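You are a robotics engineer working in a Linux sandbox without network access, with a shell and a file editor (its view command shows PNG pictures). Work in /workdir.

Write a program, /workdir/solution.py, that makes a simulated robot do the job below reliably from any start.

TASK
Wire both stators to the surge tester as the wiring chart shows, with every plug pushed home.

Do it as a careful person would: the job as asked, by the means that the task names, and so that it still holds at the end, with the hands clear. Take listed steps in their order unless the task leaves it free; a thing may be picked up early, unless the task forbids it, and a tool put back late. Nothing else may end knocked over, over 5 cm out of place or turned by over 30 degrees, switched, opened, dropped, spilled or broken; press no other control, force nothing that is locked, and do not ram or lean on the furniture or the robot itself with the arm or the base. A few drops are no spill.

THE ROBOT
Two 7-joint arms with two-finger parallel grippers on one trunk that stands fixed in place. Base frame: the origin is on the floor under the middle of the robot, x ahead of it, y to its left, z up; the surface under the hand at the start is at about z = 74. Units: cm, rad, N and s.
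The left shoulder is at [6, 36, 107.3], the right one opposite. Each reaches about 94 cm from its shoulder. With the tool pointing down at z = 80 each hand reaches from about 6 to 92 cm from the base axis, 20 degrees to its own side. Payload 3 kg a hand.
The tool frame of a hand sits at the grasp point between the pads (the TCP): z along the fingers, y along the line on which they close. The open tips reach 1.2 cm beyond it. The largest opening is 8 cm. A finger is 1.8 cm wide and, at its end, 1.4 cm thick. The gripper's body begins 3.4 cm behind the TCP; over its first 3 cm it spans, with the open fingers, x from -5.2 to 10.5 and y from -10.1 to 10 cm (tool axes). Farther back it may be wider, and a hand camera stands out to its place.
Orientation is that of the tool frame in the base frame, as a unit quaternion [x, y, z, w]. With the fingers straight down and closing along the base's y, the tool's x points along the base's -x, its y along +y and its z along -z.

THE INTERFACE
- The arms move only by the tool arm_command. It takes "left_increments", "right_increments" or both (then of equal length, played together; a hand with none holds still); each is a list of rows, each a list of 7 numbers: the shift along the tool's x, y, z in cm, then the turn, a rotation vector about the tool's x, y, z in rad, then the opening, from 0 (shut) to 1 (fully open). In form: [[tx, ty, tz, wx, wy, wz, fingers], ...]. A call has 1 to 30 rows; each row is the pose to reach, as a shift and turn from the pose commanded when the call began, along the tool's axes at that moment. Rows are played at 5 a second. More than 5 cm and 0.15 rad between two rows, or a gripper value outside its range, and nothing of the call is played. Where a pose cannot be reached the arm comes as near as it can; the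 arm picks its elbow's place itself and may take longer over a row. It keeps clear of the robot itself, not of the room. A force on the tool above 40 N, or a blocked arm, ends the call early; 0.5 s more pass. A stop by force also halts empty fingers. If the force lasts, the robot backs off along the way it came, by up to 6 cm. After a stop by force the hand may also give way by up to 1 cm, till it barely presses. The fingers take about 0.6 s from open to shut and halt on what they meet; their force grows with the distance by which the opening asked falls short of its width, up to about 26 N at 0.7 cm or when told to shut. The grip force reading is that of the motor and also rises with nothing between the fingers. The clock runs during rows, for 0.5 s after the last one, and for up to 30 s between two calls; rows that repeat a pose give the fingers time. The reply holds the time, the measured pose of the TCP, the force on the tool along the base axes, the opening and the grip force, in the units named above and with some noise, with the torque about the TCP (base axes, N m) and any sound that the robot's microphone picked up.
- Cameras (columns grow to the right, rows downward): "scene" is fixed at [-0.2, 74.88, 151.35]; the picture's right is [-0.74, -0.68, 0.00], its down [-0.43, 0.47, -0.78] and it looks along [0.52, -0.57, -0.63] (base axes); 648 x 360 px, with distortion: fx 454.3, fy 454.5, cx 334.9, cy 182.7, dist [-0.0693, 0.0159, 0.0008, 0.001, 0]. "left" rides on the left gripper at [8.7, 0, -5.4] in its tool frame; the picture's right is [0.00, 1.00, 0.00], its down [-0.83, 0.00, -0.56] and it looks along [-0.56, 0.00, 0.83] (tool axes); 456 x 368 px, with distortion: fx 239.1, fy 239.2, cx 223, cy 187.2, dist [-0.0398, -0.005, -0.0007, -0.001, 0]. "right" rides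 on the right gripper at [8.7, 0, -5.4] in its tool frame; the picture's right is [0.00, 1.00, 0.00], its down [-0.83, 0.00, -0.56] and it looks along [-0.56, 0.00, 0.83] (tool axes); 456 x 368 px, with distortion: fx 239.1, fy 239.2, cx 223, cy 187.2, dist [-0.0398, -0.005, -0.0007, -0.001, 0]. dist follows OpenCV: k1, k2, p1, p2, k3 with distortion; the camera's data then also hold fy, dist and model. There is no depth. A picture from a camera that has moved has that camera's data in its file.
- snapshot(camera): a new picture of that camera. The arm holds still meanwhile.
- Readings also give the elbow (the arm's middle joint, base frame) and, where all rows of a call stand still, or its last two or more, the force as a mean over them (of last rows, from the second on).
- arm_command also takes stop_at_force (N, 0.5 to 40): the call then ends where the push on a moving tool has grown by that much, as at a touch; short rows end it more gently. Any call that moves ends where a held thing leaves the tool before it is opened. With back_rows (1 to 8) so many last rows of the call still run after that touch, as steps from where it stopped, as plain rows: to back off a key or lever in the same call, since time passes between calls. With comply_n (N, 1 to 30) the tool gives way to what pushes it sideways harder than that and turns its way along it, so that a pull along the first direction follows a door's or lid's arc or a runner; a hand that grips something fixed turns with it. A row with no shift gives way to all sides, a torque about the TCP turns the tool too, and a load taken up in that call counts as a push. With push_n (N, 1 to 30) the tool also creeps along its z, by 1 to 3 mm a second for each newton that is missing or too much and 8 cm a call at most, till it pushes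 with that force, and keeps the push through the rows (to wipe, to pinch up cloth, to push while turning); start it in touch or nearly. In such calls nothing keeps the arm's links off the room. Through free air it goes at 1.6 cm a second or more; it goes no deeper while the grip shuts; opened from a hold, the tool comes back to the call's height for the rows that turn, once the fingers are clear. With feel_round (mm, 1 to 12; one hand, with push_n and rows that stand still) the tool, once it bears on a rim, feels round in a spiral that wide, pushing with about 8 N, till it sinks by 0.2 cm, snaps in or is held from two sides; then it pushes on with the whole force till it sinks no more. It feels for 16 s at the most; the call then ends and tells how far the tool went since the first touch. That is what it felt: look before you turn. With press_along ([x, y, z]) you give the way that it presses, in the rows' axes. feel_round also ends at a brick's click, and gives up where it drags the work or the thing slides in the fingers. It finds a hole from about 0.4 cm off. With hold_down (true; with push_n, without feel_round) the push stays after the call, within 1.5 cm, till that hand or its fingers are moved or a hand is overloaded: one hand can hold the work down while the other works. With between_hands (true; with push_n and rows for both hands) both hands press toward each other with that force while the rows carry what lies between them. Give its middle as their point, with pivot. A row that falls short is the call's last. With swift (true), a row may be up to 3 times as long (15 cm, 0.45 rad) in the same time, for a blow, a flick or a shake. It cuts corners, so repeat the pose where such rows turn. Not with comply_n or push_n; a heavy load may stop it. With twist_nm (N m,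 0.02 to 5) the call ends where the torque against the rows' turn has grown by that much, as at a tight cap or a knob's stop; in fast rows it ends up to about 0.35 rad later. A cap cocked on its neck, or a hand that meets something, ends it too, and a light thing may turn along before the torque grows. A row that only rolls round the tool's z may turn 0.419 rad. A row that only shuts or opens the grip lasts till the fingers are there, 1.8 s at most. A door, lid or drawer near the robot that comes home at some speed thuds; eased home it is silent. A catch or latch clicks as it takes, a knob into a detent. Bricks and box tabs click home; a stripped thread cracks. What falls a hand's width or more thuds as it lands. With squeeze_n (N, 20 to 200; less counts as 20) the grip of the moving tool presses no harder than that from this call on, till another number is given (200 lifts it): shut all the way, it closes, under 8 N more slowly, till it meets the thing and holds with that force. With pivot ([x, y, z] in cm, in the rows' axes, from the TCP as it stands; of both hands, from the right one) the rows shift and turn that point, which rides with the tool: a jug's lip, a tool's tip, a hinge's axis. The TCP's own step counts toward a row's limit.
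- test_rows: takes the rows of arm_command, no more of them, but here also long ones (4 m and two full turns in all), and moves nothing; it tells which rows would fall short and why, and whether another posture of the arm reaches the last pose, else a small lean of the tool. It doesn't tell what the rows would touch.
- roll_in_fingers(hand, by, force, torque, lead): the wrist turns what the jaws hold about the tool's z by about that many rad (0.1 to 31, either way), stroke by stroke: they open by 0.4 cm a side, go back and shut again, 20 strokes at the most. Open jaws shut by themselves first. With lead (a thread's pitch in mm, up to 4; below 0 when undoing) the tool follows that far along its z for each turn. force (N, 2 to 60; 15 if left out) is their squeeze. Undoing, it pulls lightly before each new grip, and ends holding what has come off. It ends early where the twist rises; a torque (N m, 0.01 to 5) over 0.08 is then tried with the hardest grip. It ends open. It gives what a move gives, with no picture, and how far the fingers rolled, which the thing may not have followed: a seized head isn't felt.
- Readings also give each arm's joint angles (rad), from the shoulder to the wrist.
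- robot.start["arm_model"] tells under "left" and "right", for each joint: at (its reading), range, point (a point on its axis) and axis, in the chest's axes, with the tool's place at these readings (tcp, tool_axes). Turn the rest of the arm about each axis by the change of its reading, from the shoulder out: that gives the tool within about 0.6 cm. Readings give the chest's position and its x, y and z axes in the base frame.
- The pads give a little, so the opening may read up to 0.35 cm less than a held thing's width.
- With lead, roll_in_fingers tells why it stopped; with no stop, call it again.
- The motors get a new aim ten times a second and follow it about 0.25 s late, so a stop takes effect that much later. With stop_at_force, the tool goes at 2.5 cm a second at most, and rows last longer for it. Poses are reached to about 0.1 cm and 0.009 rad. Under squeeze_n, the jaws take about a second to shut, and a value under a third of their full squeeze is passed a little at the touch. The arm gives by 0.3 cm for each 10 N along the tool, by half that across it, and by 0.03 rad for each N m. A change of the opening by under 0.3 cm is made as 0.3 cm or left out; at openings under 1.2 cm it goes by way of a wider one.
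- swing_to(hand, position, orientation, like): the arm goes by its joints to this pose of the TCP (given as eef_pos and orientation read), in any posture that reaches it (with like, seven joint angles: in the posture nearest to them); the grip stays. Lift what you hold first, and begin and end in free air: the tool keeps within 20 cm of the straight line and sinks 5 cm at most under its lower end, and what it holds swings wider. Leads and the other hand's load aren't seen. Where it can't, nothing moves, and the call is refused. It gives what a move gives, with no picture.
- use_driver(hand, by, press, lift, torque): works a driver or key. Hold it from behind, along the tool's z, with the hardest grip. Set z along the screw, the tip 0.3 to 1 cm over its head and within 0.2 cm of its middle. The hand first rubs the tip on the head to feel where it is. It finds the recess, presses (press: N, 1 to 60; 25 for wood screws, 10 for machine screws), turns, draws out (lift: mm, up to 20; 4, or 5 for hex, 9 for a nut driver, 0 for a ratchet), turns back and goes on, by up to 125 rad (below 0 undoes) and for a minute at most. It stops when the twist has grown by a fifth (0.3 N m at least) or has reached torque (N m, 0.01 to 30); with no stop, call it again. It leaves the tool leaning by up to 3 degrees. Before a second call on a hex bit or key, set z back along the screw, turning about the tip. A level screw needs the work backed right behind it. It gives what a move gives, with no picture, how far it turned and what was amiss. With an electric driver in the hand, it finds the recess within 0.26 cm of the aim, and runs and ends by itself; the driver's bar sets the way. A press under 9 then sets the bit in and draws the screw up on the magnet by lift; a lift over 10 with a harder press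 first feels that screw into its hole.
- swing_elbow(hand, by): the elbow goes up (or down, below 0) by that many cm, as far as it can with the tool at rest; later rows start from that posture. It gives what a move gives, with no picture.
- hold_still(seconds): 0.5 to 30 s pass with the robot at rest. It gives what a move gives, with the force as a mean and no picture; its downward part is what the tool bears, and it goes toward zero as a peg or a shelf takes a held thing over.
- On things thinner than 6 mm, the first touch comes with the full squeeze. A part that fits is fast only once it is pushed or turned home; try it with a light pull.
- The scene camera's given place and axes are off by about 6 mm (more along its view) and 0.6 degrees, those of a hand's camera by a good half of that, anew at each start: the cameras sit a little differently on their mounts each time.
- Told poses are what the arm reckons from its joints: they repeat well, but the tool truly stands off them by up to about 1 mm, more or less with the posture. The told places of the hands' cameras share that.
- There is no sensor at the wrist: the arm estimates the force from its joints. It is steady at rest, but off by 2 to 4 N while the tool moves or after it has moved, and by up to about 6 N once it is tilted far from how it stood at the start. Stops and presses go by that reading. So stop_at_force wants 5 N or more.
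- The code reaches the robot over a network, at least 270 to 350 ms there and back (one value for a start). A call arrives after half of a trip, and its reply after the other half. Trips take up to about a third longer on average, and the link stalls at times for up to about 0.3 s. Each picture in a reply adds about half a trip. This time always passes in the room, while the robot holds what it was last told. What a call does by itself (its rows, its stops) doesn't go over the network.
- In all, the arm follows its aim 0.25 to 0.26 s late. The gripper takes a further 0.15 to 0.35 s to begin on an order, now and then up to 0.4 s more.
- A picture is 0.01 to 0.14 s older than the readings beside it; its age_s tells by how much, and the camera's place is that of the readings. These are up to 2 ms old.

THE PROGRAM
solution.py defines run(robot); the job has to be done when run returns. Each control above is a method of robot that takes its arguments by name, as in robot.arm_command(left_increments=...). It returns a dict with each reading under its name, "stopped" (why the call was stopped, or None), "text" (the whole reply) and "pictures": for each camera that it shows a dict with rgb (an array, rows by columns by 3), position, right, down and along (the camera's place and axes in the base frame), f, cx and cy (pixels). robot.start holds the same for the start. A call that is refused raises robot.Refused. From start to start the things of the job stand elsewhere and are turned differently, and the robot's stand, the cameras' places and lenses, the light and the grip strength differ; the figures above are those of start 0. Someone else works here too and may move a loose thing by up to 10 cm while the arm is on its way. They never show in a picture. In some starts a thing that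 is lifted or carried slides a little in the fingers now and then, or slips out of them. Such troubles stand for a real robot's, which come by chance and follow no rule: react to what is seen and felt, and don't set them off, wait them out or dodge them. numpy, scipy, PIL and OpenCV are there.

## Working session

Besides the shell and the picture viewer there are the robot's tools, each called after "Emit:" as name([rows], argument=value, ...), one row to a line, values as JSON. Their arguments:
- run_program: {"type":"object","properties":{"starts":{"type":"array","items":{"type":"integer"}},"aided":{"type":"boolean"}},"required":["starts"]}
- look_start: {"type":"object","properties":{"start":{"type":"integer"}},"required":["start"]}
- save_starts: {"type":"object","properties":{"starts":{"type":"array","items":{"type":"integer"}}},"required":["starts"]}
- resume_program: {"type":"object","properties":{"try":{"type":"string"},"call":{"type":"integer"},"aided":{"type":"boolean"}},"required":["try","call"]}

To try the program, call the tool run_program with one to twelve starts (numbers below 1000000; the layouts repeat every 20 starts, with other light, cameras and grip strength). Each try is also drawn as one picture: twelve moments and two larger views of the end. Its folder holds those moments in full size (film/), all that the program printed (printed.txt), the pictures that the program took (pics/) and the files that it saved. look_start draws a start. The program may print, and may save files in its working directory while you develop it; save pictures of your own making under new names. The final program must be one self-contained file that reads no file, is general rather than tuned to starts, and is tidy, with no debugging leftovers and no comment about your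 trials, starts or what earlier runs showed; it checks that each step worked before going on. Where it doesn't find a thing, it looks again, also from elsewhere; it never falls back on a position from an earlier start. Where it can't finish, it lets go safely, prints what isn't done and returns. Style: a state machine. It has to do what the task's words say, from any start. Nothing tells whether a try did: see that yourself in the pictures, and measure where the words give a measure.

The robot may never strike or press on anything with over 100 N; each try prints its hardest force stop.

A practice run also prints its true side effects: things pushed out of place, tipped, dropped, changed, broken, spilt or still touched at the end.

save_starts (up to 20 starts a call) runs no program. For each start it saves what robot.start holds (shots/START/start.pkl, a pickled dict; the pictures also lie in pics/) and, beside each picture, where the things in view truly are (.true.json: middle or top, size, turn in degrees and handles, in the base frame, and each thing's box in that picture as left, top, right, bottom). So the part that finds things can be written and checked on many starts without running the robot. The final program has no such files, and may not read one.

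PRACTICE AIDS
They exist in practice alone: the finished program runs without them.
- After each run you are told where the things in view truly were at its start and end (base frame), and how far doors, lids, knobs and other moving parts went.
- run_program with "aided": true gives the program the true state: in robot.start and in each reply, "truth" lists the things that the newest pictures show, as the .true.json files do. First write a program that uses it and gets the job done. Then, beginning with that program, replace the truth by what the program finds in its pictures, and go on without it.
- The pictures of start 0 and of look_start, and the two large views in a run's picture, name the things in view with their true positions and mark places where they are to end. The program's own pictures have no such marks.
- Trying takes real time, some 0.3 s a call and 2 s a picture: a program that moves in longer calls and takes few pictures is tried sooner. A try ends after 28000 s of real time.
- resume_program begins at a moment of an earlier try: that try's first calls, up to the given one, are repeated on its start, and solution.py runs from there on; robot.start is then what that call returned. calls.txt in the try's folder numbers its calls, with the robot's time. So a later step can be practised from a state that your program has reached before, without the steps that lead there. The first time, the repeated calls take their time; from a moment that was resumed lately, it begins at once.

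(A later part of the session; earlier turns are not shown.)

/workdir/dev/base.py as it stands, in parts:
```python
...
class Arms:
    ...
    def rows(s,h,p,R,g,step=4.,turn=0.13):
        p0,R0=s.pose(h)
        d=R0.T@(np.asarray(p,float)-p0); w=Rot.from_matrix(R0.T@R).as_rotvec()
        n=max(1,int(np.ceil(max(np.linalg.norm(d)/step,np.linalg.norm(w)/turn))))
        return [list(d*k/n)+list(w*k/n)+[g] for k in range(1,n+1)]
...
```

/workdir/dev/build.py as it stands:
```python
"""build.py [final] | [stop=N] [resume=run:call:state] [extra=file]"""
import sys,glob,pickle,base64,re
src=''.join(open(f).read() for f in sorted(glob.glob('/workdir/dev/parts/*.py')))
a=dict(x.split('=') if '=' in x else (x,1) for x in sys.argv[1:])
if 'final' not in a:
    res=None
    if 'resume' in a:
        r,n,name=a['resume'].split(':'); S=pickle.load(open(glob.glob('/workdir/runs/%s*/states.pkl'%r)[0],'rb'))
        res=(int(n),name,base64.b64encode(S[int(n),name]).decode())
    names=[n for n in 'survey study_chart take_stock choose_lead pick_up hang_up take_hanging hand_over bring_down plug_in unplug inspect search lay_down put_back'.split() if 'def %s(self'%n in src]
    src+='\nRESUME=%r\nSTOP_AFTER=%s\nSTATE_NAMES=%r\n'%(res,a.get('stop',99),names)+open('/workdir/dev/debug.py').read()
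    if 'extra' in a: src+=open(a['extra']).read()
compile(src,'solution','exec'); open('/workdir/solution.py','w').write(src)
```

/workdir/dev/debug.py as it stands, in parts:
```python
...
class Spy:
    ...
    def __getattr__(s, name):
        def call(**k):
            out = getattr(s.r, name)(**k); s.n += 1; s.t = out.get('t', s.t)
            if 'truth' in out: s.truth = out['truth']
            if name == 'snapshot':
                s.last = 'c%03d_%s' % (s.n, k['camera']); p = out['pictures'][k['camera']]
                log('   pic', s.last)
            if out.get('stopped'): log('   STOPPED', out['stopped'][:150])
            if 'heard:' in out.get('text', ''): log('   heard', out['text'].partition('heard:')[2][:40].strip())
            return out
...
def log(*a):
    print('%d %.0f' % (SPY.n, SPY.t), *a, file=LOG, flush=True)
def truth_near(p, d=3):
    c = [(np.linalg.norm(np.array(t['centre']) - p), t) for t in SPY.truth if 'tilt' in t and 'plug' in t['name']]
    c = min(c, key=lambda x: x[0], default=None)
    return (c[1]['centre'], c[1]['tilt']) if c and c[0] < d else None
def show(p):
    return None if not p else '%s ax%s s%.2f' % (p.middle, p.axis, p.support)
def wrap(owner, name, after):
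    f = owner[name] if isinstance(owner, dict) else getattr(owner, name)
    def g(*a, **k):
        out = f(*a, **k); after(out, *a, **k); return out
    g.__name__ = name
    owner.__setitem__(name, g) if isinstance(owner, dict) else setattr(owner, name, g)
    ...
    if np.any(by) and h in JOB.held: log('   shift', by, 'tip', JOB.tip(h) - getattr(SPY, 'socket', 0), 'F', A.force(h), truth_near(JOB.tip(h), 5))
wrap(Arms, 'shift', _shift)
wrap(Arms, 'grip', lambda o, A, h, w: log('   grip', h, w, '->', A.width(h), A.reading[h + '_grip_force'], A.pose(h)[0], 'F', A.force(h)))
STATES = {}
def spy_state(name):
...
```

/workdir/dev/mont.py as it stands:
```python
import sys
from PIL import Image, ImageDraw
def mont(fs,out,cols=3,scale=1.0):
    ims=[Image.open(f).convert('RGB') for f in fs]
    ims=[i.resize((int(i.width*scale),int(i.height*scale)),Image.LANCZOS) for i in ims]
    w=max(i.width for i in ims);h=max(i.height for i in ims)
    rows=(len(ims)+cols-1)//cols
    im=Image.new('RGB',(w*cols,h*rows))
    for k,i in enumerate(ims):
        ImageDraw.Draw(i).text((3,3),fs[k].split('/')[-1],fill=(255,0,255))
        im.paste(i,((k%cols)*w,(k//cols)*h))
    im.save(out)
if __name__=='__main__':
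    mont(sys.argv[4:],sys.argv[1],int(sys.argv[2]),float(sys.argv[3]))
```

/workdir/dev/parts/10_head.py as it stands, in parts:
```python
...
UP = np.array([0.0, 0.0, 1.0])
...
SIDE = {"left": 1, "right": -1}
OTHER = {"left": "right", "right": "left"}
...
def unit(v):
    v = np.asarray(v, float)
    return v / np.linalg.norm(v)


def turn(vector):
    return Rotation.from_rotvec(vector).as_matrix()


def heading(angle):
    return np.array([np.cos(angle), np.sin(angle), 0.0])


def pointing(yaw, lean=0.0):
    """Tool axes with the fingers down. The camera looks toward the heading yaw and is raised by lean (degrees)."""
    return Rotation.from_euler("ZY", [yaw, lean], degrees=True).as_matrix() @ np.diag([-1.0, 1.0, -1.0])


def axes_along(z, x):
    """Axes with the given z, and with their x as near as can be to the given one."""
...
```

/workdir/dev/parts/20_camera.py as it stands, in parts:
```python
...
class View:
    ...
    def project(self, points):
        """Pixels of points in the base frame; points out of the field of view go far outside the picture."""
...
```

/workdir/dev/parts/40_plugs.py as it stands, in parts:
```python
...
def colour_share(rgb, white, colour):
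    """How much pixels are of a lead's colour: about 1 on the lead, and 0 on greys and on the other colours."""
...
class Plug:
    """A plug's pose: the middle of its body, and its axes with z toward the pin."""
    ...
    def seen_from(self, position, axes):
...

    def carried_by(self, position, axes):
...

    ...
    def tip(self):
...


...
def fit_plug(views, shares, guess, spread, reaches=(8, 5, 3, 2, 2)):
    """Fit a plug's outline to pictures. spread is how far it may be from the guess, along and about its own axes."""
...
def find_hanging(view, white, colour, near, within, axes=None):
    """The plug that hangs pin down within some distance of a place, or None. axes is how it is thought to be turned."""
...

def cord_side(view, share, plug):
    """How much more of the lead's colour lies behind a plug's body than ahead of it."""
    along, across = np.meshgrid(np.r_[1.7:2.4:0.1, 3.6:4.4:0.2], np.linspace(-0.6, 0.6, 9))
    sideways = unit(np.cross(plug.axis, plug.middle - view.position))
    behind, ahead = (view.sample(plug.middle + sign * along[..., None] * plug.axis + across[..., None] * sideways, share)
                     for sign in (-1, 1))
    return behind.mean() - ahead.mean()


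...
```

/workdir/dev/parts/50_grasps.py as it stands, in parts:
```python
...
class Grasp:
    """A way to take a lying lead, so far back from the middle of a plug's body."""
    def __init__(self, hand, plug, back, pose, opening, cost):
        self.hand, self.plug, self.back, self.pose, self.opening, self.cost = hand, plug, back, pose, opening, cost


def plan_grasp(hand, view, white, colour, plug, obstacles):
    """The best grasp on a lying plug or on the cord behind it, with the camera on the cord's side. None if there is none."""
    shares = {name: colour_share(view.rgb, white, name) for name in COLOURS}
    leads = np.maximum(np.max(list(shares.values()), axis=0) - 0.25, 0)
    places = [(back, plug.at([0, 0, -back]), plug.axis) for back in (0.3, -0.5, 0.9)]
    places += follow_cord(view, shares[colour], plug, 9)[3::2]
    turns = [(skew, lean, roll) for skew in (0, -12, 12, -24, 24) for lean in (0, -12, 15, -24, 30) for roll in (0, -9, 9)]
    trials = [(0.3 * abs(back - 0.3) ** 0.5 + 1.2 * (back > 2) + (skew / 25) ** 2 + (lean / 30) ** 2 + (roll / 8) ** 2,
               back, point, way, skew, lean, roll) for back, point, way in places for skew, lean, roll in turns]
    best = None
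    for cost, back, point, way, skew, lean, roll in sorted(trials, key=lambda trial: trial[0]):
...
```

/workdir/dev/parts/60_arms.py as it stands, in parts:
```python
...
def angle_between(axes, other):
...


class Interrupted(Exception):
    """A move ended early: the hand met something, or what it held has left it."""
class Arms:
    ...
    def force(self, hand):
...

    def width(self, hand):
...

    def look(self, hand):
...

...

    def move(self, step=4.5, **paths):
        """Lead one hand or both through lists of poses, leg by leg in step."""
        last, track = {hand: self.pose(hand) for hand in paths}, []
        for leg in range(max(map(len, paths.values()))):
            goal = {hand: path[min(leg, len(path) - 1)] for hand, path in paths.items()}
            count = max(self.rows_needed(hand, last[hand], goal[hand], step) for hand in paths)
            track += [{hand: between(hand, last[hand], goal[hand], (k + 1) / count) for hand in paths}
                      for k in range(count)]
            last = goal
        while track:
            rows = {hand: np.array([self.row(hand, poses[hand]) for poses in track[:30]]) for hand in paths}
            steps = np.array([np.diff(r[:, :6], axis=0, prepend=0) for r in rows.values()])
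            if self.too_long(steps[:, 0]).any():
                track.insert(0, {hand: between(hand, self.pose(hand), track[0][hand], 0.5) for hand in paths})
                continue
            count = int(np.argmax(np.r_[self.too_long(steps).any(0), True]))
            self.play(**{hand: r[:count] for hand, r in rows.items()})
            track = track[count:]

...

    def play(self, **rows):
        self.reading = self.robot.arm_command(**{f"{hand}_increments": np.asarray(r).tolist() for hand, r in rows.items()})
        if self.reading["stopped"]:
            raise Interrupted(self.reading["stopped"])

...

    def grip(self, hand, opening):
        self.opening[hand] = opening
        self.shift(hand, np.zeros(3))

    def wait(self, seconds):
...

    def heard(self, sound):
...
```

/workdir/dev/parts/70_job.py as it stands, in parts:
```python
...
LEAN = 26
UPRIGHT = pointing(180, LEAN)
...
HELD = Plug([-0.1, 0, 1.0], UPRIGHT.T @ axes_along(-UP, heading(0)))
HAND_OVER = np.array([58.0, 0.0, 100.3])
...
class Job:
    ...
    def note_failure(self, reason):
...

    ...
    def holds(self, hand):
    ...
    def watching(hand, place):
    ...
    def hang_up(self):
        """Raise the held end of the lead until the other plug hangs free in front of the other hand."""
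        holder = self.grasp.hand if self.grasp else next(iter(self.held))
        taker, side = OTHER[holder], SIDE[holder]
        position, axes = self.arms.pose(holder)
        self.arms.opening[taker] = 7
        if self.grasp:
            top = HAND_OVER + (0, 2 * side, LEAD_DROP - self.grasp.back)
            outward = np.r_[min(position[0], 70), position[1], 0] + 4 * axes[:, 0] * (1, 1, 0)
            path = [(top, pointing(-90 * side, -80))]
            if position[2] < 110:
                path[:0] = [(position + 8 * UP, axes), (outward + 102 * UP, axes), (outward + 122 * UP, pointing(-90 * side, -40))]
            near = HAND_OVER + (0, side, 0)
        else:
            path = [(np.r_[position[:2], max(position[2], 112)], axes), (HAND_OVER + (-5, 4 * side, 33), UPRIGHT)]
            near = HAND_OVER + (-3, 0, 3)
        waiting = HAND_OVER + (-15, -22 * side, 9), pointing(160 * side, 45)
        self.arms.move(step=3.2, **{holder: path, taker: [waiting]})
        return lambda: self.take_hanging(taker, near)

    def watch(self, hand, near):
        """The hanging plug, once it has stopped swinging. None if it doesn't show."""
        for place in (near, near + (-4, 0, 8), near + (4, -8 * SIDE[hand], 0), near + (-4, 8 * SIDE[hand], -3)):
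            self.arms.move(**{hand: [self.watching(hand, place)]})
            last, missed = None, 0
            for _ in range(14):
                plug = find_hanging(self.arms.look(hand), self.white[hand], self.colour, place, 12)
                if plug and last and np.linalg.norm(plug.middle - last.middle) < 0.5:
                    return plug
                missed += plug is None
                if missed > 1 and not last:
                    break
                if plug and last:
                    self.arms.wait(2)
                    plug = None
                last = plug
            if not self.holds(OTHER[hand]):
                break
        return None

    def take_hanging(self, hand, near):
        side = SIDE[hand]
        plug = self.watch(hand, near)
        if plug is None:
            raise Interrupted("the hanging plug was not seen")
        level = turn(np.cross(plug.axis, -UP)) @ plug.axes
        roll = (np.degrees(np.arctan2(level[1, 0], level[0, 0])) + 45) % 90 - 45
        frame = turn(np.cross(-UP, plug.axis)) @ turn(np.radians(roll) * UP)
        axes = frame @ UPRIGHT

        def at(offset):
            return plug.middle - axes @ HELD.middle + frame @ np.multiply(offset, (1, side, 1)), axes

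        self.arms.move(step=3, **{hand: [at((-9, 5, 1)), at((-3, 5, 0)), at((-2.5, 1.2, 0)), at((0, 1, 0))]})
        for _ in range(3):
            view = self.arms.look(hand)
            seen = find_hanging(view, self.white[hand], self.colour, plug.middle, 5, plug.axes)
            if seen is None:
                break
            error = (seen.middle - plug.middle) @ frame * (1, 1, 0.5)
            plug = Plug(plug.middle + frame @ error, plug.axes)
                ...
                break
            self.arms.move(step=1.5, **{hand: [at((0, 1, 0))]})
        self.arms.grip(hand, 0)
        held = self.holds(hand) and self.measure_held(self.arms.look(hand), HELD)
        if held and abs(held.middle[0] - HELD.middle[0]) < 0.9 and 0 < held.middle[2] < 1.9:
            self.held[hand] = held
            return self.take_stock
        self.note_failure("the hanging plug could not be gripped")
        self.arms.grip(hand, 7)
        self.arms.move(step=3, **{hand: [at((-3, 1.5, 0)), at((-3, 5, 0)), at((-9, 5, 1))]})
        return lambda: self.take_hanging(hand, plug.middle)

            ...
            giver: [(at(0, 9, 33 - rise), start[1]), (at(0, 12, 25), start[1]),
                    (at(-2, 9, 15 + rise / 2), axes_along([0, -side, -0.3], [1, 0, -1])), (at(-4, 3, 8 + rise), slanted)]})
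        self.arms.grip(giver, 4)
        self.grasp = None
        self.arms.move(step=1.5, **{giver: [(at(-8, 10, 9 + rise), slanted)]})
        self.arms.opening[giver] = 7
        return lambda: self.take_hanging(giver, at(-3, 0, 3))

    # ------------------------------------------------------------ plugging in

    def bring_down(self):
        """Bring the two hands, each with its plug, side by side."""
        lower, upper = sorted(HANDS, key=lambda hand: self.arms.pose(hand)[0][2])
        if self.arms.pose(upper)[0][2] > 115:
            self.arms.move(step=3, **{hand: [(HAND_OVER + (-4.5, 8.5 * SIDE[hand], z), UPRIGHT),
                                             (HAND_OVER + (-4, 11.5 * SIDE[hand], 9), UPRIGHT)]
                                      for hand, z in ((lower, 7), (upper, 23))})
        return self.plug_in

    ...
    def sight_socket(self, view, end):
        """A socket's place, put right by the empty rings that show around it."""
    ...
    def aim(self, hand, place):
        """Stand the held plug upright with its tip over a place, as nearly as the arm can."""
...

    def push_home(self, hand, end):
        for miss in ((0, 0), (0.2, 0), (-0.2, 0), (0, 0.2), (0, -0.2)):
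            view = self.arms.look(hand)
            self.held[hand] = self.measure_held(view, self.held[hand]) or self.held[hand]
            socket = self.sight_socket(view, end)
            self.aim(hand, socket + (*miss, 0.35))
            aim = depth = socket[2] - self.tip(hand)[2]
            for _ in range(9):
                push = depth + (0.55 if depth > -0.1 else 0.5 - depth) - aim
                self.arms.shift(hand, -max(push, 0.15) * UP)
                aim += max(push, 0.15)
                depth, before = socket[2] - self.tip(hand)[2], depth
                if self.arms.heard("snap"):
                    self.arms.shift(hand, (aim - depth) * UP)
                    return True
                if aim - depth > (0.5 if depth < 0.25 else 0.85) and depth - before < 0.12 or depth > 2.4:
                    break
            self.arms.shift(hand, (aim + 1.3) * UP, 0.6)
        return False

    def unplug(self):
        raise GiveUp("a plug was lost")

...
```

```bash
cd /workdir/dev; python3 - <<'E'
import re
p='parts/60_arms.py'; s=open(p).read()
s=s.replace('''    def move(self, step=4.5, **paths):
        """Lead one hand or both through lists of poses, leg by leg in step."""''','''    def move(self, step=4.5, guard=None, **paths):
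        """Lead one hand or both through lists of poses, leg by leg in step. A push of guard newtons interrupts it."""''')
s=s.replace('''self.play(**{hand: r[:count] for hand, r in rows.items()})''','''self.play({hand: r[:count] for hand, r in rows.items()}, guard)''')
a=s.index('    def play(self'); b=s.index('    def grip(self')
s=s[:a]+'''    def play(self, rows, guard=None):
        order = {f"{hand}_increments": np.asarray(r).tolist() for hand, r in rows.items()}
        self.reading = self.robot.arm_command(**order, **({"stop_at_force": guard} if guard else {}))
        if self.reading["stopped"]:
            raise Interrupted(self.reading["stopped"])

    def shift(self, hand, by, step=0.3, guard=None):
        """Move a hand's aim by a short way in the base frame, whatever presses on the hand."""
        count = int(np.clip(np.ceil(np.linalg.norm(by) / step), 1, 30))
        local = by @ self.pose(hand)[1]
        self.play({hand: [[*(local * (k + 1) / count), 0, 0, 0, self.opening[hand] / 8] for k in range(count)]}, guard)

    def feel(self, hand, by, force, step=0.2):
        """Shift a hand slowly until the push on it has grown by a force. Tells whether it did."""
        try:
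            self.shift(hand, by, step, force)
        except Interrupted:
            return True
        return False

'''+s[b:]
open(p,'w').write(s)

p='parts/40_plugs.py'; s=open(p).read()
s=s.replace('''def cord_side(''','''def locate(views, white, colour, sightings):
    """A hanging plug's pose from two views, given how each of them shows it alone."""
    across = [np.eye(3) - np.outer(*[unit(plug.middle - view.position)] * 2) for view, plug in zip(views, sightings)]
    middle = np.linalg.solve(sum(across), sum(a @ view.position for a, view in zip(across, views)))
    shares = [colour_share(view.rgb, white, colour) for view in views]
    axis = unit(sum(plug.axis for plug in sightings))
    fits = [fit_plug(views, shares, Plug(middle, axes_along(axis, heading(roll))), [1, 1, 1, 0.3, 0.3, 0.4], (6, 4, 3, 2, 2))
            for roll in np.radians([0, 30, 60])]
    return max(fits, key=lambda fit: fit.support)


def cord_side(''')
open(p,'w').write(s)

p='parts/70_job.py'; s=open(p).read()
a=s.index('    def watch(self'); b=s.index('    # ------------------------------------------------------------ plugging in')
s=s[:a]+'''    def watch(self, hand, near):
        """The hanging plug, seen from two sides once it has stopped swinging. None if it doesn't show."""
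        white, side = self.white[hand], SIDE[hand]
        for place in (near, near + (-4, 0, 8), near + (4, -8 * side, 0), near + (-4, 8 * side, -3)):
            self.arms.move(**{hand: [self.watching(hand, place)]})
            last, missed = None, 0
            while missed < 8 and self.holds(OTHER[hand]):
                view = self.arms.look(hand)
                plug = find_hanging(view, white, self.colour, place, 12)
                if plug and last and np.linalg.norm(view.project(plug.middle) - view.project(last.middle)) < 2.5:
                    self.arms.move(step=3, **{hand: [(plug.middle + (-8, 7 * side, -1), pointing(180 - 25 * side, 50))]})
                    closer = self.arms.look(hand)
                    second = find_hanging(closer, white, self.colour, plug.middle, 5)
                    plug = second and locate([view, closer], white, self.colour, [plug, second])
                    if plug and plug.support > 0.5:
                        return plug
                    self.arms.move(**{hand: [self.watching(hand, place)]})
                missed += 1 if plug or last else 4
                self.arms.wait(0.5 + 0.3 * missed)
                last = plug
        return None

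    def take_hanging(self, hand, near):
        """Take the hanging plug upright, coming from the hand's own side so that the cord passes inside its camera."""
        plug = self.watch(hand, near)
        if plug is None:
            raise Interrupted("the hanging plug was not seen")
        level = turn(np.cross(plug.axis, -UP)) @ plug.axes
        facing = turn(((np.arctan2(level[1, 0], level[0, 0]) + np.pi / 4) % (np.pi / 2) - np.pi / 4) * UP)
        pitch = np.arctan2(plug.axis @ facing[:, 0], -plug.axis[2])

        def at(offset):
            axes = facing @ turn([0, -pitch, 0]) @ UPRIGHT
            return plug.middle - axes @ HELD.middle + facing @ np.multiply(offset, (1, SIDE[hand], 1)), axes

        self.arms.move(step=3, **{hand: [at((-3.5, 7, 0)), at((-2.7, 1.5, 0)), at((0, 1.2, 0))]})
        for _ in range(3):
            seen = find_hanging(self.arms.look(hand), self.white[hand], self.colour, plug.middle, 5, plug.axes)
            error = (seen.middle - plug.middle) @ facing * (1, 1, 0) if seen else np.zeros(3)
            plug = Plug(plug.middle + facing @ error, plug.axes)
            if abs(error[0]) > 0.25 or abs(error[1]) > 1.5:
                self.arms.move(step=1, **{hand: [at((0, 1.2, 0))]})
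            self.arms.grip(hand, 0)
            held = self.holds(hand) and self.measure_held(self.arms.look(hand), HELD)
            if held and self.sits_well(hand, held):
                self.held[hand] = held
                return self.take_stock
            if held:
                plug = held.carried_by(*self.arms.pose(hand))
                plug.middle -= 1.2 * SIDE[hand] * facing[:, 1]
                pitch = np.arctan2(plug.axis @ facing[:, 0], -plug.axis[2])
            self.arms.grip(hand, 7)
            if not held or self.arms.width(hand) > 1.25:
                break
            self.arms.move(step=1, **{hand: [at((0, 1.2, 0))]})
        self.note_failure("the hanging plug could not be gripped")
        self.arms.move(step=3, **{hand: [at((-3, 1.5, 0)), at((-4, 5, 0)), at((-11, 5, 1))]})
        return lambda: self.take_hanging(hand, plug.middle)

    def sits_well(self, hand, held):
        """Whether a plug lies flat between the pads, near enough to where it is wanted."""
        off = held.middle - HELD.middle
        return (1.02 < self.arms.width(hand) < 1.24 and abs(off[0]) < 0.45 and -0.35 < off[2] < 0.5
                and held.axis @ HELD.axis > np.cos(np.radians(7)))

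    def measure_held(self, view, guess):
        """The plug between a hand's fingers, in the tool's axes. None if it doesn't show."""
        pose, share = self.arms.pose(view.hand), self.share(view)
        fits = []
        for slide in (0, -0.6, 0.6):
            axis = guess.axis * (1, 0, 1)
            start = Plug(guess.middle * (1, 0, 1) + slide * axis, axes_along(axis, (1, 0, 0))).carried_by(*pose)
            fits.append(fit_plug([view], [share], start, [0.6, 0.06, 0.6, 0.015, 0.15, 0.15]))
        plug = max(fits, key=lambda fit: fit.support)
        return plug.seen_from(*pose) if plug.support > 0.45 else None

    def hand_over(self):
        """The hand that picked the lead up brings its end beneath the other hand, draws the cord straight and lets go."""
        giver, holder = self.grasp.hand, OTHER[self.grasp.hand]
        side = SIDE[giver]

        def at(x, y, z):
            return HAND_OVER + (x, y * side, z)

        raised, lowered = self.arms.pose(giver)[1], pointing(180, 72)
        rolling = axes_along([0.45, -0.5 * side, -0.74], [1, side, 0])
        behind = lowered @ self.grasp.toward_cord
        slant = np.clip(np.arctan2(behind[0], behind[2]), np.radians(5), np.radians(32))
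        cord = np.array([np.sin(slant), 0, np.cos(slant)])
        top, free = at(0, -1.5, 29), 28.5 - self.grasp.back
        self.arms.move(step=3, **{
            holder: [(place, UPRIGHT) for place in (at(-4, -5, 10), at(-5, -6, 17), at(-3, -7, 20), at(0, -7, 22), at(0, -5, 25), top)],
            giver: [(at(0, 9, 33 - self.grasp.back), raised), (at(0, 13, 20), raised), (at(-2, 13, 14), raised),
                    (at(-6, 10, 11), rolling), (at(-8, 5, 8), lowered), (top - free * cord + (0, 1.5 * side, 0), lowered)]})
        self.arms.feel(giver, -6 * cord, 5)
        self.arms.shift(giver, 0.8 * cord)
        self.arms.grip(giver, 7)
        self.grasp = None
        return lambda: self.take_hanging(giver, top + (0, 1.5 * side, -31))

'''+s[b:]
s=s.replace('''            self.arms.grip(hand, 7)
            if not held or self.arms.width(hand) > 1.25:
                break''','''            askew = self.arms.width(hand) > 1.24
            self.arms.grip(hand, 7)
            if askew or not held:
                break''')
a=s.index('    def push_home(self'); b=s.index('    def unplug(self')
s=s[:a]+'''    def push_home(self, hand, end):
        for miss in ((0, 0), (0.2, 0), (-0.2, 0), (0, 0.2), (0, -0.2)):
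            view = self.arms.look(hand)
            self.held[hand] = self.measure_held(view, self.held[hand]) or self.held[hand]
            socket = self.sight_socket(view, end)
            self.aim(hand, socket + (*miss, 0.6))
            self.arms.feel(hand, -2.2 * UP, 7)
            if socket[2] - self.tip(hand)[2] > 0.55 and not self.arms.heard("snap"):
                self.arms.feel(hand, -1.8 * UP, 22, 0.12)
            if self.arms.heard("snap"):
                return True
            self.arms.shift(hand, (socket[2] + 1.3 - self.tip(hand)[2]) * UP, 0.6)
        return False

'''+s[b:]
s=s.replace('''            self.arms.move(step=3, **{hand: [(HAND_OVER + (-4.5, 8.5 * SIDE[hand], z), UPRIGHT),
                                             (HAND_OVER + (-4, 11.5 * SIDE[hand], 9), UPRIGHT)]
                                      for hand, z in ((lower, 7), (upper, 23))})''','''            self.arms.move(step=3, **{hand: [(HAND_OVER + (0, 8.5 * SIDE[hand], z), UPRIGHT)] for hand, z in ((lower, 2), (upper, 18))})
            self.arms.move(step=0.5, guard=8, **{hand: [(HAND_OVER + (0, 12.5 * SIDE[hand], z), UPRIGHT)] for hand, z in ((lower, 6), (upper, 8))})''')
s=s.replace("(HAND_OVER + (-5, 4 * side, 33), UPRIGHT)]\n            near = HAND_OVER + (-3, 0, 3)","(HAND_OVER + (0, 1.5 * side, 29), UPRIGHT)]\n            near = HAND_OVER - 2 * UP")
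open(p,'w').write(s)

p='parts/50_grasps.py'; s=open(p).read()
s=s.replace('''        self.hand, self.plug, self.back, self.pose, self.opening, self.cost = hand, plug, back, pose, opening, cost
''','''        self.hand, self.plug, self.back, self.pose, self.opening, self.cost = hand, plug, back, pose, opening, cost

    @property
    def toward_cord(self):
        """The way in which the lead leaves the shut fingers, in the tool's axes."""
        return unit(np.cross(self.pose[1][:, 1], UP) @ self.pose[1]) * -1
''')
open(p,'w').write(s)

p='debug.py'; s=open(p).read()
s=s.replace("wrap(Arms, 'shift', _shift)","""wrap(Arms, 'shift', _shift)
wrap(Arms, 'feel', lambda o, A, h, by, *a: log('   feel', h, by, o, 'at', A.pose(h)[0], 'other', A.pose(OTHER[h])[0], 'F', A.force(h), A.force(OTHER[h]), *(('tip', JOB.tip(h) - getattr(SPY, 'socket', 0), truth_near(JOB.tip(h), 5)) if h in JOB.held else ())))
wrap(G, 'locate', lambda o, *a: log('   located', show(o), ('centre', o.at([0, 0, .4]), 'tilt %.0f' % np.degrees(np.arccos(-o.axis[2])), truth_near(o.middle))))""")
s=s.replace("log('   STOPPED', out['stopped'][:150])","log('   STOPPED', out['stopped'][:110])")
open(p,'w').write(s)
E
python3 -c "
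from lib import *
for lean in (0,-20,15):
  g=Grasp('left',None,0,(0,pointing(-90,lean)),0,0); print(g.toward_cord, pointing(180,72)@g.toward_cord)
"; cd ..; python3 dev/build.py stop=1 resume=011_start3:50:hand_over
```

```text
[ 1. -0. -0.] [ 0.309 -0.     0.951]
[ 0.94   0.    -0.342] [-0.035  0.     0.999]
[0.966 0.    0.259] [ 0.545 -0.     0.839]
```

Emit:
resume_program(try="011_start3", call=50, aided=true)

```text
start 3: the program ran to its end; ended at 248 s after 106 calls; force stops 0; side effects: surge plug0a is still touched; picture: runs/012_start3/film.png
truly, at the start (base frame, cm): red test lead middle [42.0, 21.6, 74.3]; red plug middle [42.7, 10.0, 74.6], turned 105.0 degrees; red plug middle [46.6, 11.0, 74.6], turned 107.0 degrees; red test lead middle [59.9, -48.4, 74.3]; red plug middle [57.8, -37.0, 74.6], turned 93.0 degrees; red plug middle [61.8, -37.0, 74.6], turned 93.0 degrees; yellow test lead middle [52.9, -48.6, 74.3]; yellow plug middle [50.5, -37.2, 74.6], turned 98.0 degrees; yellow plug middle [54.5, -37.0, 74.6], turned 88.0 degrees; yellow test lead middle [74.1, 22.0, 74.3]; yellow plug middle [69.9, 11.2, 74.6], turned 83.0 degrees; yellow plug middle [73.8, 10.4, 74.6], turned 75.0 degrees; blue test lead middle [73.7, -51.9, 74.3]; blue plug middle [71.6, -40.5, 74.6], turned 83.0 degrees; blue plug middle [75.6, -40.5, 74.6], turned 95.0 degrees; blue test lead middle [54.0, 19.8, 74.3]
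truly, at the end (base frame, cm): red test lead middle [59.1, 0.3, 116.7]; red plug middle [58.3, -1.5, 128.0], turned 90.0 degrees; red plug middle [58.1, 0.6, 96.5], turned -34.0 degrees; red test lead middle [59.9, -48.4, 74.3]; red plug middle [57.8, -37.0, 74.6], turned 93.0 degrees; red plug middle [61.8, -37.0, 74.6], turned 93.0 degrees; yellow test lead middle [52.9, -48.6, 74.3]; yellow plug middle [50.5, -37.2, 74.6], turned 98.0 degrees; yellow plug middle [54.5, -37.0, 74.6], turned 88.0 degrees; yellow test lead middle [74.1, 22.0, 74.3]; yellow plug middle [69.9, 11.2, 74.6], turned 83.0 degrees; yellow plug middle [73.8, 10.4, 74.6], turned 75.0 degrees; blue test lead middle [73.7, -51.9, 74.3]; blue plug middle [71.6, -40.5, 74.6], turned 83.0 degrees; blue plug middle [75.6, -40.5, 74.6], turned 95.0 degrees; blue test lead middle [54.0, 19.8, 74.3]
Not done: the hanging plug could not be gripped
filled 0 real 243
```

```bash
cd /workdir; grep -v "pic c" runs/012_start3/log.txt | cut -c1-200 | head -60
```

```text
50 0 STATE hand_over (0, 0, 'red')
53 112    STOPPED stopped in row 27 (left hand): the force on the tool changed by as much as was asked; the commanded pose now l
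53 112    feel left [-1.85 -0.   -5.71] True at [47.75 -0.02 97.93] other [ 57.97  -1.49 129.23] F [-0.2  1.3  2.4] [ 0.1 -1.1  0.4]
55 116    grip left 7 -> 7.0 0.1 [48.06 -0.04 98.67] F [-0.2  0.4 -0.2]
55 116 STATE take_hanging (0, 0, 'red')
57 117    hanging [59.61  0.85 97.55] ax[ 0.11  0.16 -0.98] s0.95 ('centre', array([59.66,  0.91, 97.16]), ([60.4, 0.8, 96.5], 15))
59 119    hanging [58.41  0.67 96.98] ax[-0.14  0.22 -0.97] s0.92 ('centre', array([58.35,  0.75, 96.59]), ([58.6, 0.7, 96.5], 16))
61 121    hanging [58.21  0.66 96.99] ax[-0.14  0.21 -0.97] s0.93 ('centre', array([58.15,  0.75, 96.61]), ([58.5, 0.7, 96.5], 17))
63 124    hanging [58.21  0.83 96.93] ax[-0.12  0.15 -0.98] s0.89 ('centre', array([58.16,  0.89, 96.54]), ([58.5, 0.7, 96.5], 17))
63 124    located [58.41  0.63 96.71] ax[-0.19  0.23 -0.95] s0.86 ('centre', array([58.34,  0.73, 96.33]), 'tilt 17', ([58.5, 0.7, 96.5], 17))
65 128    hanging [59.88 -0.61 97.03] ax[-0.2   0.22 -0.95] s0.89 ('centre', array([59.8 , -0.52, 96.64]), ([59.7, -0.5, 96.6], 17))
67 132    grip left 0 -> 0.0 21.9 [60.48  0.43 97.69] F [-1.6 -0.5  0.2]
68 134    grip left 7 -> 7.0 0.1 [60.48  0.43 97.69] F [-1.5 -0.7  0.2]
68 134    FAILURE the hanging plug could not be gripped
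69 136 STATE take_hanging (0, 0, 'red')
71 138    hanging [58.1   0.38 96.79] ax[-0.17  0.2  -0.97] s0.92 ('centre', array([58.03,  0.46, 96.4 ]), ([58.2, 0.4, 96.5], 17))
73 140    hanging [58.01  0.45 96.8 ] ax[-0.17  0.2  -0.96] s0.92 ('centre', array([57.94,  0.53, 96.42]), ([58.2, 0.5, 96.5], 17))
75 143    hanging [57.92  0.65 96.94] ax[-0.11  0.12 -0.99] s0.91 ('centre', array([57.88,  0.69, 96.55]), ([58.2, 0.5, 96.5], 17))
75 143    located [58.15  0.42 96.69] ax[-0.2   0.21 -0.96] s0.88 ('centre', array([58.07,  0.5 , 96.3 ]), 'tilt 17', ([58.2, 0.5, 96.5], 17))
77 145    hanging [58.19  0.42 96.7 ] ax[-0.19  0.24 -0.95] s0.86 ('centre', array([58.11,  0.52, 96.32]), ([58.2, 0.5, 96.5], 17))
78 147    grip left 0 -> 0.0 20.1 [55.78  7.89 96.98] F [-0.5 -0.7  0.2]
79 149    grip left 7 -> 6.96 0.1 [55.78  7.89 96.99] F [-0.5 -0.8  0.3]
79 149    FAILURE the hanging plug could not be gripped
80 150 STATE take_hanging (0, 0, 'red')
82 152    hanging [57.48  0.54 97.4 ] ax[ 0.04  0.14 -0.99] s0.93 ('centre', array([57.49,  0.6 , 97.01]), ([58.2, 0.5, 96.5], 17))
84 154    hanging [57.76  0.47 97.15] ax[-0.04  0.16 -0.99] s0.94 ('centre', array([57.75,  0.54, 96.76]), ([58.2, 0.5, 96.5], 17))
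86 157    hanging [57.81  0.78 97.  ] ax[-0.11  0.13 -0.98] s0.91 ('centre', array([57.76,  0.83, 96.61]), ([58.1, 0.6, 96.5], 17))
86 157    located [58.25  0.37 96.62] ax[-0.19  0.21 -0.96] s0.83 ('centre', array([58.17,  0.45, 96.23]), 'tilt 17', ([58.1, 0.6, 96.5], 17))
88 160    hanging [58.07  0.54 96.68] ax[-0.2   0.24 -0.95] s0.87 ('centre', array([57.99,  0.63, 96.3 ]), ([58.1, 0.6, 96.5], 17))
89 162    grip left 0 -> 0.0 22.0 [55.43  7.92 96.98] F [-1.   0.1  0.4]
90 163    grip left 7 -> 6.96 0.0 [55.43  7.92 96.98] F [-0.9  0.1  0.3]
90 163    FAILURE the hanging plug could not be gripped
91 164 STATE take_hanging (0, 0, 'red')
93 167    hanging [57.73  0.56 97.07] ax[-0.07  0.17 -0.98] s0.94 ('centre', array([57.7 ,  0.62, 96.68]), ([58.1, 0.6, 96.5], 17))
95 169    hanging [57.68  0.56 97.12] ax[-0.05  0.16 -0.99] s0.93 ('centre', array([57.66,  0.63, 96.73]), ([58.1, 0.6, 96.5], 17))
97 172    hanging [57.82  0.76 96.99] ax[-0.11  0.13 -0.99] s0.92 ('centre', array([57.78,  0.81, 96.6 ]), ([58.1, 0.6, 96.5], 17))
97 172    located [58.14  0.45 96.69] ax[-0.2   0.22 -0.96] s0.87 ('centre', array([58.06,  0.54, 96.3 ]), 'tilt 17', ([58.1, 0.6, 96.5], 17))
99 174    hanging [58.08  0.51 96.66] ax[-0.2   0.26 -0.95] s0.87 ('centre', array([58.  ,  0.62, 96.28]), ([58.1, 0.6, 96.5], 17))
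100 176    grip left 0 -> 0.0 21.8 [55.43  8.02 97.02] F [-0.9 -0.5  0.6]
101 178    grip left 7 -> 6.96 0.0 [55.43  8.03 97.02] F [-0.9 -0.6  0.4]
101 178    FAILURE the hanging plug could not be gripped
102 179 STATE take_hanging (0, 0, 'red')
104 181    hanging [57.47  0.63 97.33] ax[ 0.    0.15 -0.99] s0.92 ('centre', array([57.47,  0.69, 96.94]), ([58.1, 0.6, 96.5], 17))
106 183    hanging [57.71  0.57 97.11] ax[-0.06  0.17 -0.98] s0.92 ('centre', array([57.69,  0.63, 96.72]), ([58.1, 0.6, 96.5], 17))
108 186    hanging [57.8   0.76 97.  ] ax[-0.12  0.13 -0.98] s0.90 ('centre', array([57.75,  0.82, 96.61]), ([58.1, 0.6, 96.5], 17))
108 186    located [58.1   0.47 96.72] ax[-0.2   0.22 -0.95] s0.85 ('centre', array([58.02,  0.56, 96.33]), 'tilt 18', ([58.1, 0.6, 96.5], 17))
110 188    hanging [58.09  0.5  96.62] ax[-0.19  0.26 -0.95] s0.85 ('centre', array([58.01,  0.6 , 96.24]), ([58.1, 0.6, 96.5], 17))
111 190    grip left 0 -> 0.0 20.4 [55.47  7.98 96.98] F [-0.3 -0.5 -0.7]
112 192    grip left 7 -> 7.03 0.0 [55.47  7.98 97.01] F [-1.  -0.1  0.3]
112 192    FAILURE the hanging plug could not be gripped
113 193 STATE take_hanging (0, 0, 'red')
115 195    hanging [57.51  0.61 97.3 ] ax[-0.    0.15 -0.99] s0.93 ('centre', array([57.51,  0.67, 96.9 ]), ([58.1, 0.6, 96.5], 17))
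117 197    hanging [57.43  0.63 97.38] ax[ 0.01  0.15 -0.99] s0.93 ('centre', array([57.43,  0.69, 96.98]), ([58.1, 0.6, 96.5], 17))
119 200    hanging [57.78  0.78 97.03] ax[-0.1   0.12 -0.99] s0.90 ('centre', array([57.75,  0.83, 96.63]), ([58.1, 0.6, 96.5], 17))
119 200    located [58.12  0.46 96.71] ax[-0.2   0.22 -0.96] s0.85 ('centre', array([58.04,  0.55, 96.32]), 'tilt 17', ([58.1, 0.6, 96.5], 17))
121 202    hanging [58.06  0.5  96.64] ax[-0.2   0.25 -0.95] s0.90 ('centre', array([57.98,  0.6 , 96.27]), ([58.1, 0.6, 96.5], 17))
122 204    grip left 0 -> 0.0 18.9 [55.39  8.11 97.14] F [-1.1 -0.9 -0.1]
123 206    grip left 7 -> 7.0 0.0 [55.39  8.11 97.14] F [-1.2 -0.8 -0.3]
123 206    FAILURE the hanging plug could not be gripped
124 206 STATE take_hanging (0, 0, 'red')
```

```bash
cd /workdir; P=runs/012_start3/pics; ls $P/*.png | head -14 | tr '\n' ' '; sed -n 50,80p runs/012_start3/calls.txt | cut -c1-200 | tr '\n' ';'; python3 dev/mont.py /tmp/m.png 3 1 $(ls $P/*_left.png | sed -n '2p;4p;5p;6p;9p;10p')
```

```text
runs/012_start3/pics/064_right.png runs/012_start3/pics/073_left.png runs/012_start3/pics/076_left.png runs/012_start3/pics/078_left.png runs/012_start3/pics/080_left.png runs/012_start3/pics/083_left.png runs/012_start3/pics/090_left.png runs/012_start3/pics/092_left.png runs/012_start3/pics/094_left.png runs/012_start3/pics/097_left.png runs/012_start3/pics/103_left.png runs/012_start3/pics/105_left.png runs/012_start3/pics/107_left.png runs/012_start3/pics/109_left.png 50 96.6 s snapshot;51 103.6 s arm_command;52 106.3 s arm_command;53 112.5 s arm_command;54 113.9 s arm_command;55 115.5 s arm_command;56 116.7 s arm_command;57 117.0 s snapshot;58 118.7 s hold_still;59 119.0 s snapshot;60 121.1 s hold_still;61 121.4 s snapshot;62 124.1 s arm_command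;63 124.4 s snapshot;64 128.3 s arm_command;65 128.6 s snapshot;66 130.2 s arm_command;67 132.0 s arm_command;68 133.8 s arm_command;69 135.8 s arm_command;70 138.4 s arm_command;71 138.7 s snapshot;72 140.5 s hold_still;73 140.8 s snapshot;74 142.7 s arm_command;75 143.0 s snapshot;76 145.1 s arm_command;77 145.3 s snapshot;78 147.3 s arm_command;79 148.9 s arm_command;80 149.9 s arm_command;
```

View /tmp/m.png

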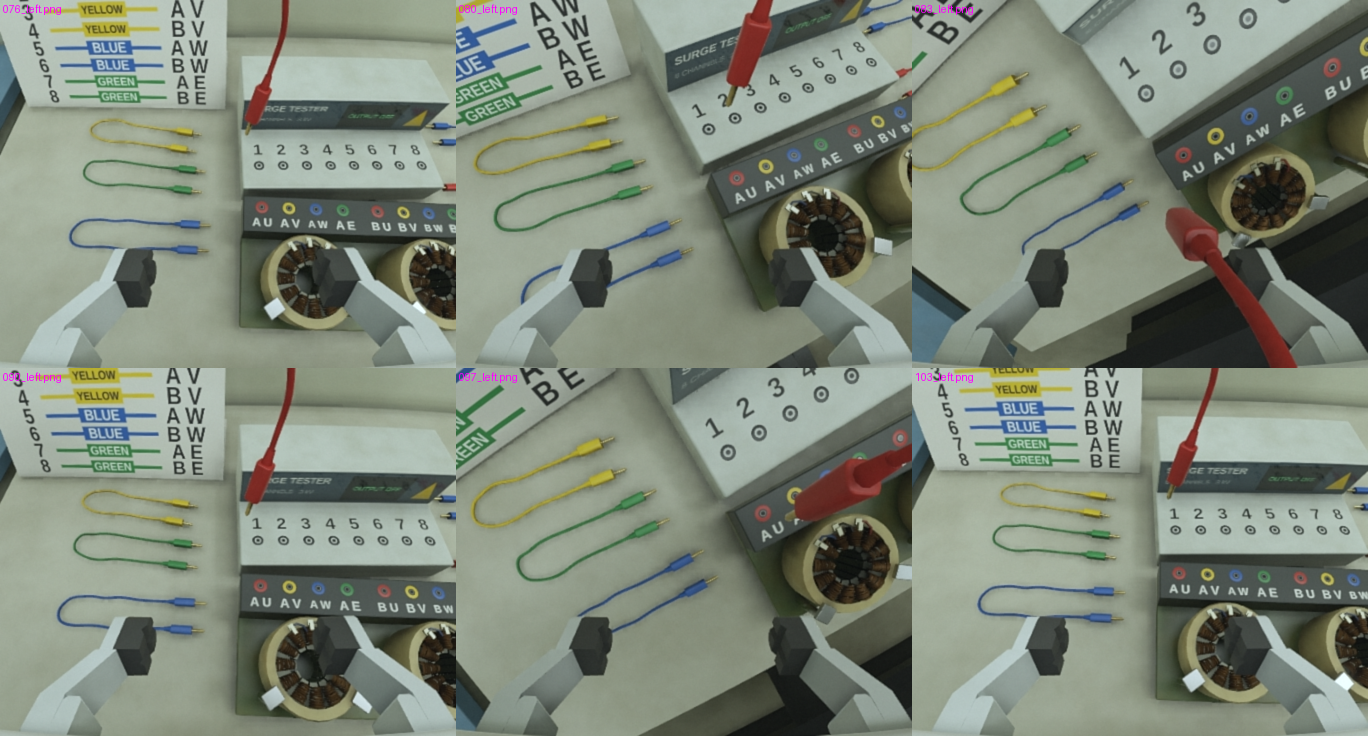

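View /workdir/runs/012_start3/film.png

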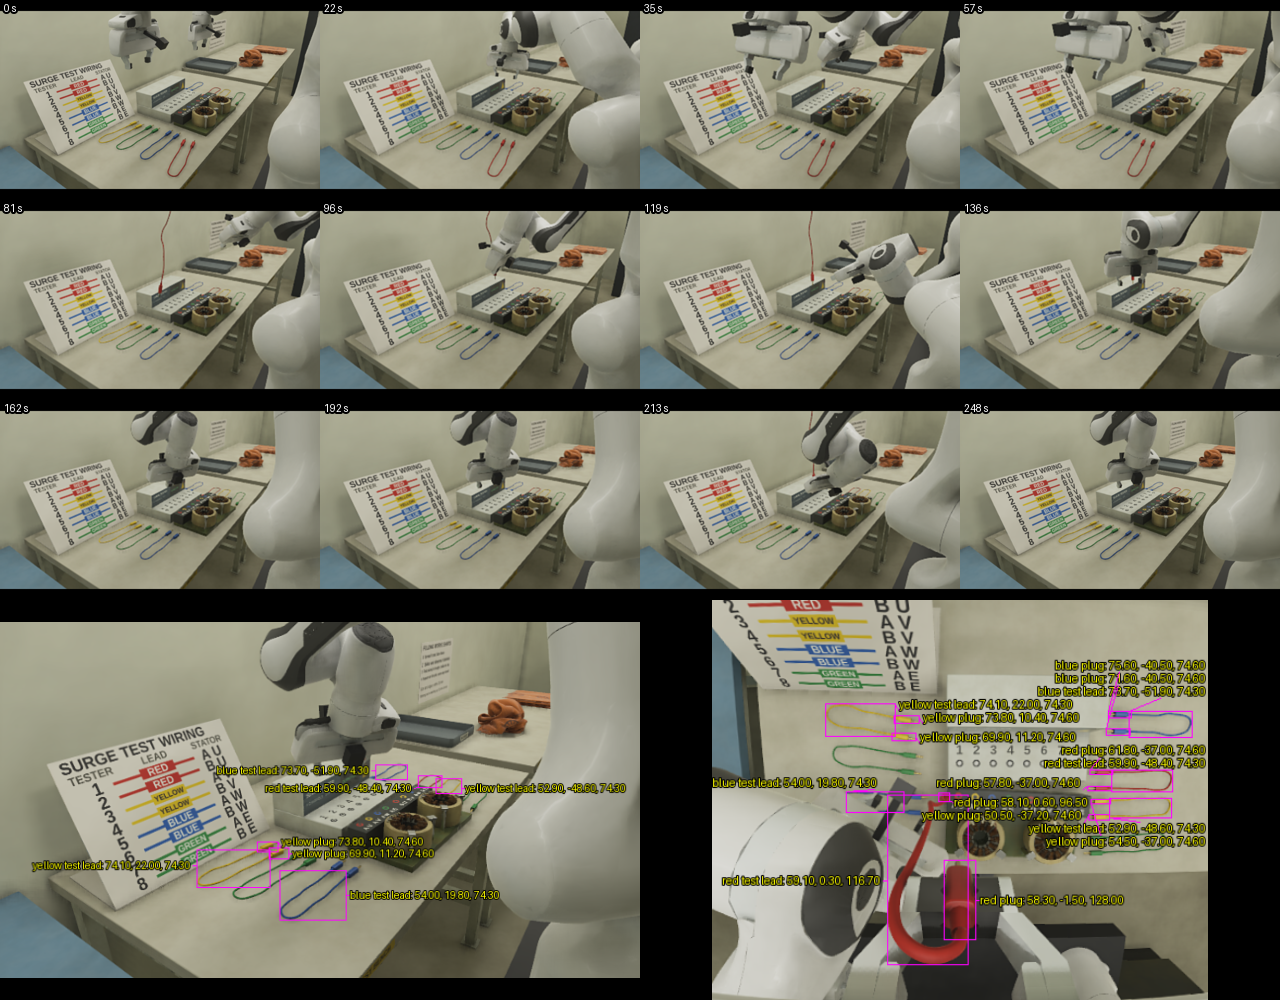

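```bash
cd /workdir/dev; python3 - <<'E'
p='parts/70_job.py'; s=open(p).read()
a=s.index('    def take_hanging(self'); b=s.index('    def sits_well(')
s=s[:a]+'''    def take_hanging(self, hand, near):
        """Take the hanging plug upright, coming from the hand's own side so that the cord passes inside its camera."""
        plug = self.watch(hand, near)
        if plug is None:
            raise Interrupted("the hanging plug was not seen")
        level = turn(np.cross(plug.axis, -UP)) @ plug.axes
        facing = turn(((np.arctan2(level[1, 0], level[0, 0]) + np.pi / 4) % (np.pi / 2) - np.pi / 4) * UP)
        tilt = np.degrees(np.arctan2(plug.axis @ facing[:, 0], -plug.axis[2]))
        bent_back = tilt < -6
        pitch = 8 if bent_back else max(tilt, -2)
        aside = np.clip(1.2 - 4 * SIDE[hand] * plug.axis @ facing[:, 1], 0.5, 2)

        def at(x, y, z=0, more_pitch=0):
            axes = facing @ pointing(180, LEAN + pitch + more_pitch)
            return plug.middle - axes @ HELD.middle + facing @ (x, y * SIDE[hand], z), axes

        self.arms.move(step=3, **{hand: [at(-3.7, 7), at(-3, aside + 0.3), at(0, aside)]})
        for _ in range(3):
            seen = find_hanging(self.arms.look(hand), self.white[hand], self.colour, plug.middle, 5, plug.axes)
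            error = (seen.middle - plug.middle) @ facing * (1, 1, 0) if seen else np.zeros(3)
            plug = Plug(plug.middle + facing @ error, plug.axes)
            if abs(error[0]) > 0.25 or abs(error[1]) > 1.5:
                self.arms.move(step=1, **{hand: [at(0, aside)]})
            self.arms.grip(hand, 0)
            if bent_back and self.holds(hand):
                self.arms.move(**{hand: [at(0, aside, 0, min(22 - tilt, 42))]})
                self.arms.grip(hand, 7)
                self.note_failure("the cord was bent")
                return lambda: self.take_hanging(hand, plug.middle)
            held = self.holds(hand) and self.measure_held(self.arms.look(hand), HELD)
            if held and self.sits_well(hand, held):
                self.held[hand] = held
                return self.take_stock
            askew = self.arms.width(hand) > 1.24
            self.arms.grip(hand, 7)
            if askew or not held:
                break
            gripped = held.carried_by(*self.arms.pose(hand))
            plug.middle = gripped.middle - aside * SIDE[hand] * facing[:, 1]
            pitch = max(np.degrees(np.arctan2(gripped.axis @ facing[:, 0], -gripped.axis[2])), -2)
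            self.arms.move(step=1, **{hand: [at(0, aside)]})
        self.note_failure("the hanging plug could not be gripped")
        self.arms.move(step=3, **{hand: [at(-3, aside), at(-4, 5), at(-11, 5, 1)]})
        return lambda: self.take_hanging(hand, plug.middle)

'''+s[b:]
a=s.index('    def hand_over(self'); b=s.index('    # ------------------------------------------------------------ plugging in')
s=s[:a]+'''    def hand_over(self):
        """The hand that picked the lead up brings its end beneath the other hand and lets it hang."""
        giver, holder = self.grasp.hand, OTHER[self.grasp.hand]
        side, back = SIDE[giver], self.grasp.back

        def at(x, y, z):
            return HAND_OVER + (x, y * side, z)

        raised, lowered = self.arms.pose(giver)[1], pointing(180, 72)
        rolling = axes_along([0.45, -0.5 * side, -0.74], [1, side, 0])
        self.arms.move(step=3, **{
            holder: [(place, UPRIGHT) for place in (at(-4, -5, 10), at(-5, -6, 17), at(-3, -7, 20), at(0, -7, 22), at(0, -5, 25), at(0, -2, 31))],
            giver: [(at(0, 9, 33 - back), raised), (at(0, 13, 20), raised), (at(-2, 13, 14), raised),
                    (at(-6, 10, 11 + back / 2), rolling), (at(-7, 6, 8 + back), lowered), (at(-5, 4, 4 + back), lowered)]})
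        self.arms.grip(giver, 7)
        self.grasp = None
        return lambda: self.take_hanging(giver, at(0, 1, 1))

'''+s[b:]
s=s.replace("(HAND_OVER + (0, 1.5 * side, 29), UPRIGHT)]\n            near = HAND_OVER - 2 * UP","(HAND_OVER + (0, 2 * side, 31), UPRIGHT)]\n            near = HAND_OVER + UP")
open(p,'w').write(s)
p='parts/50_grasps.py'; s=open(p).read()
a=s.index('\n    @property\n    def toward_cord'); b=s.index('\n\ndef plan_grasp')
s=s[:a]+s[b:]
open(p,'w').write(s)
p='debug.py'; s=open(p).read()
s=s.replace("wrap(Arms, 'shift', _shift)","""wrap(Arms, 'shift', _shift)
def _move(o, A, step=0, guard=None, **paths):
    for h, path in paths.items():
        p, R = A.pose(h); e, a = p - path[-1][0], np.degrees(angle_between(R, path[-1][1]))
        if np.linalg.norm(e) > 0.5 or a > 2: log('   SHORT', h, e, '%.0f deg' % a, 'goal', path[-1][0], A.reading[h + '_joint angles'], A.reading['text'][:200].replace('\\n', ' '))
wrap(Arms, 'move', _move)""")
open(p,'w').write(s)
E
cd ..; python3 dev/build.py stop=3
```

```text
(no output)
```

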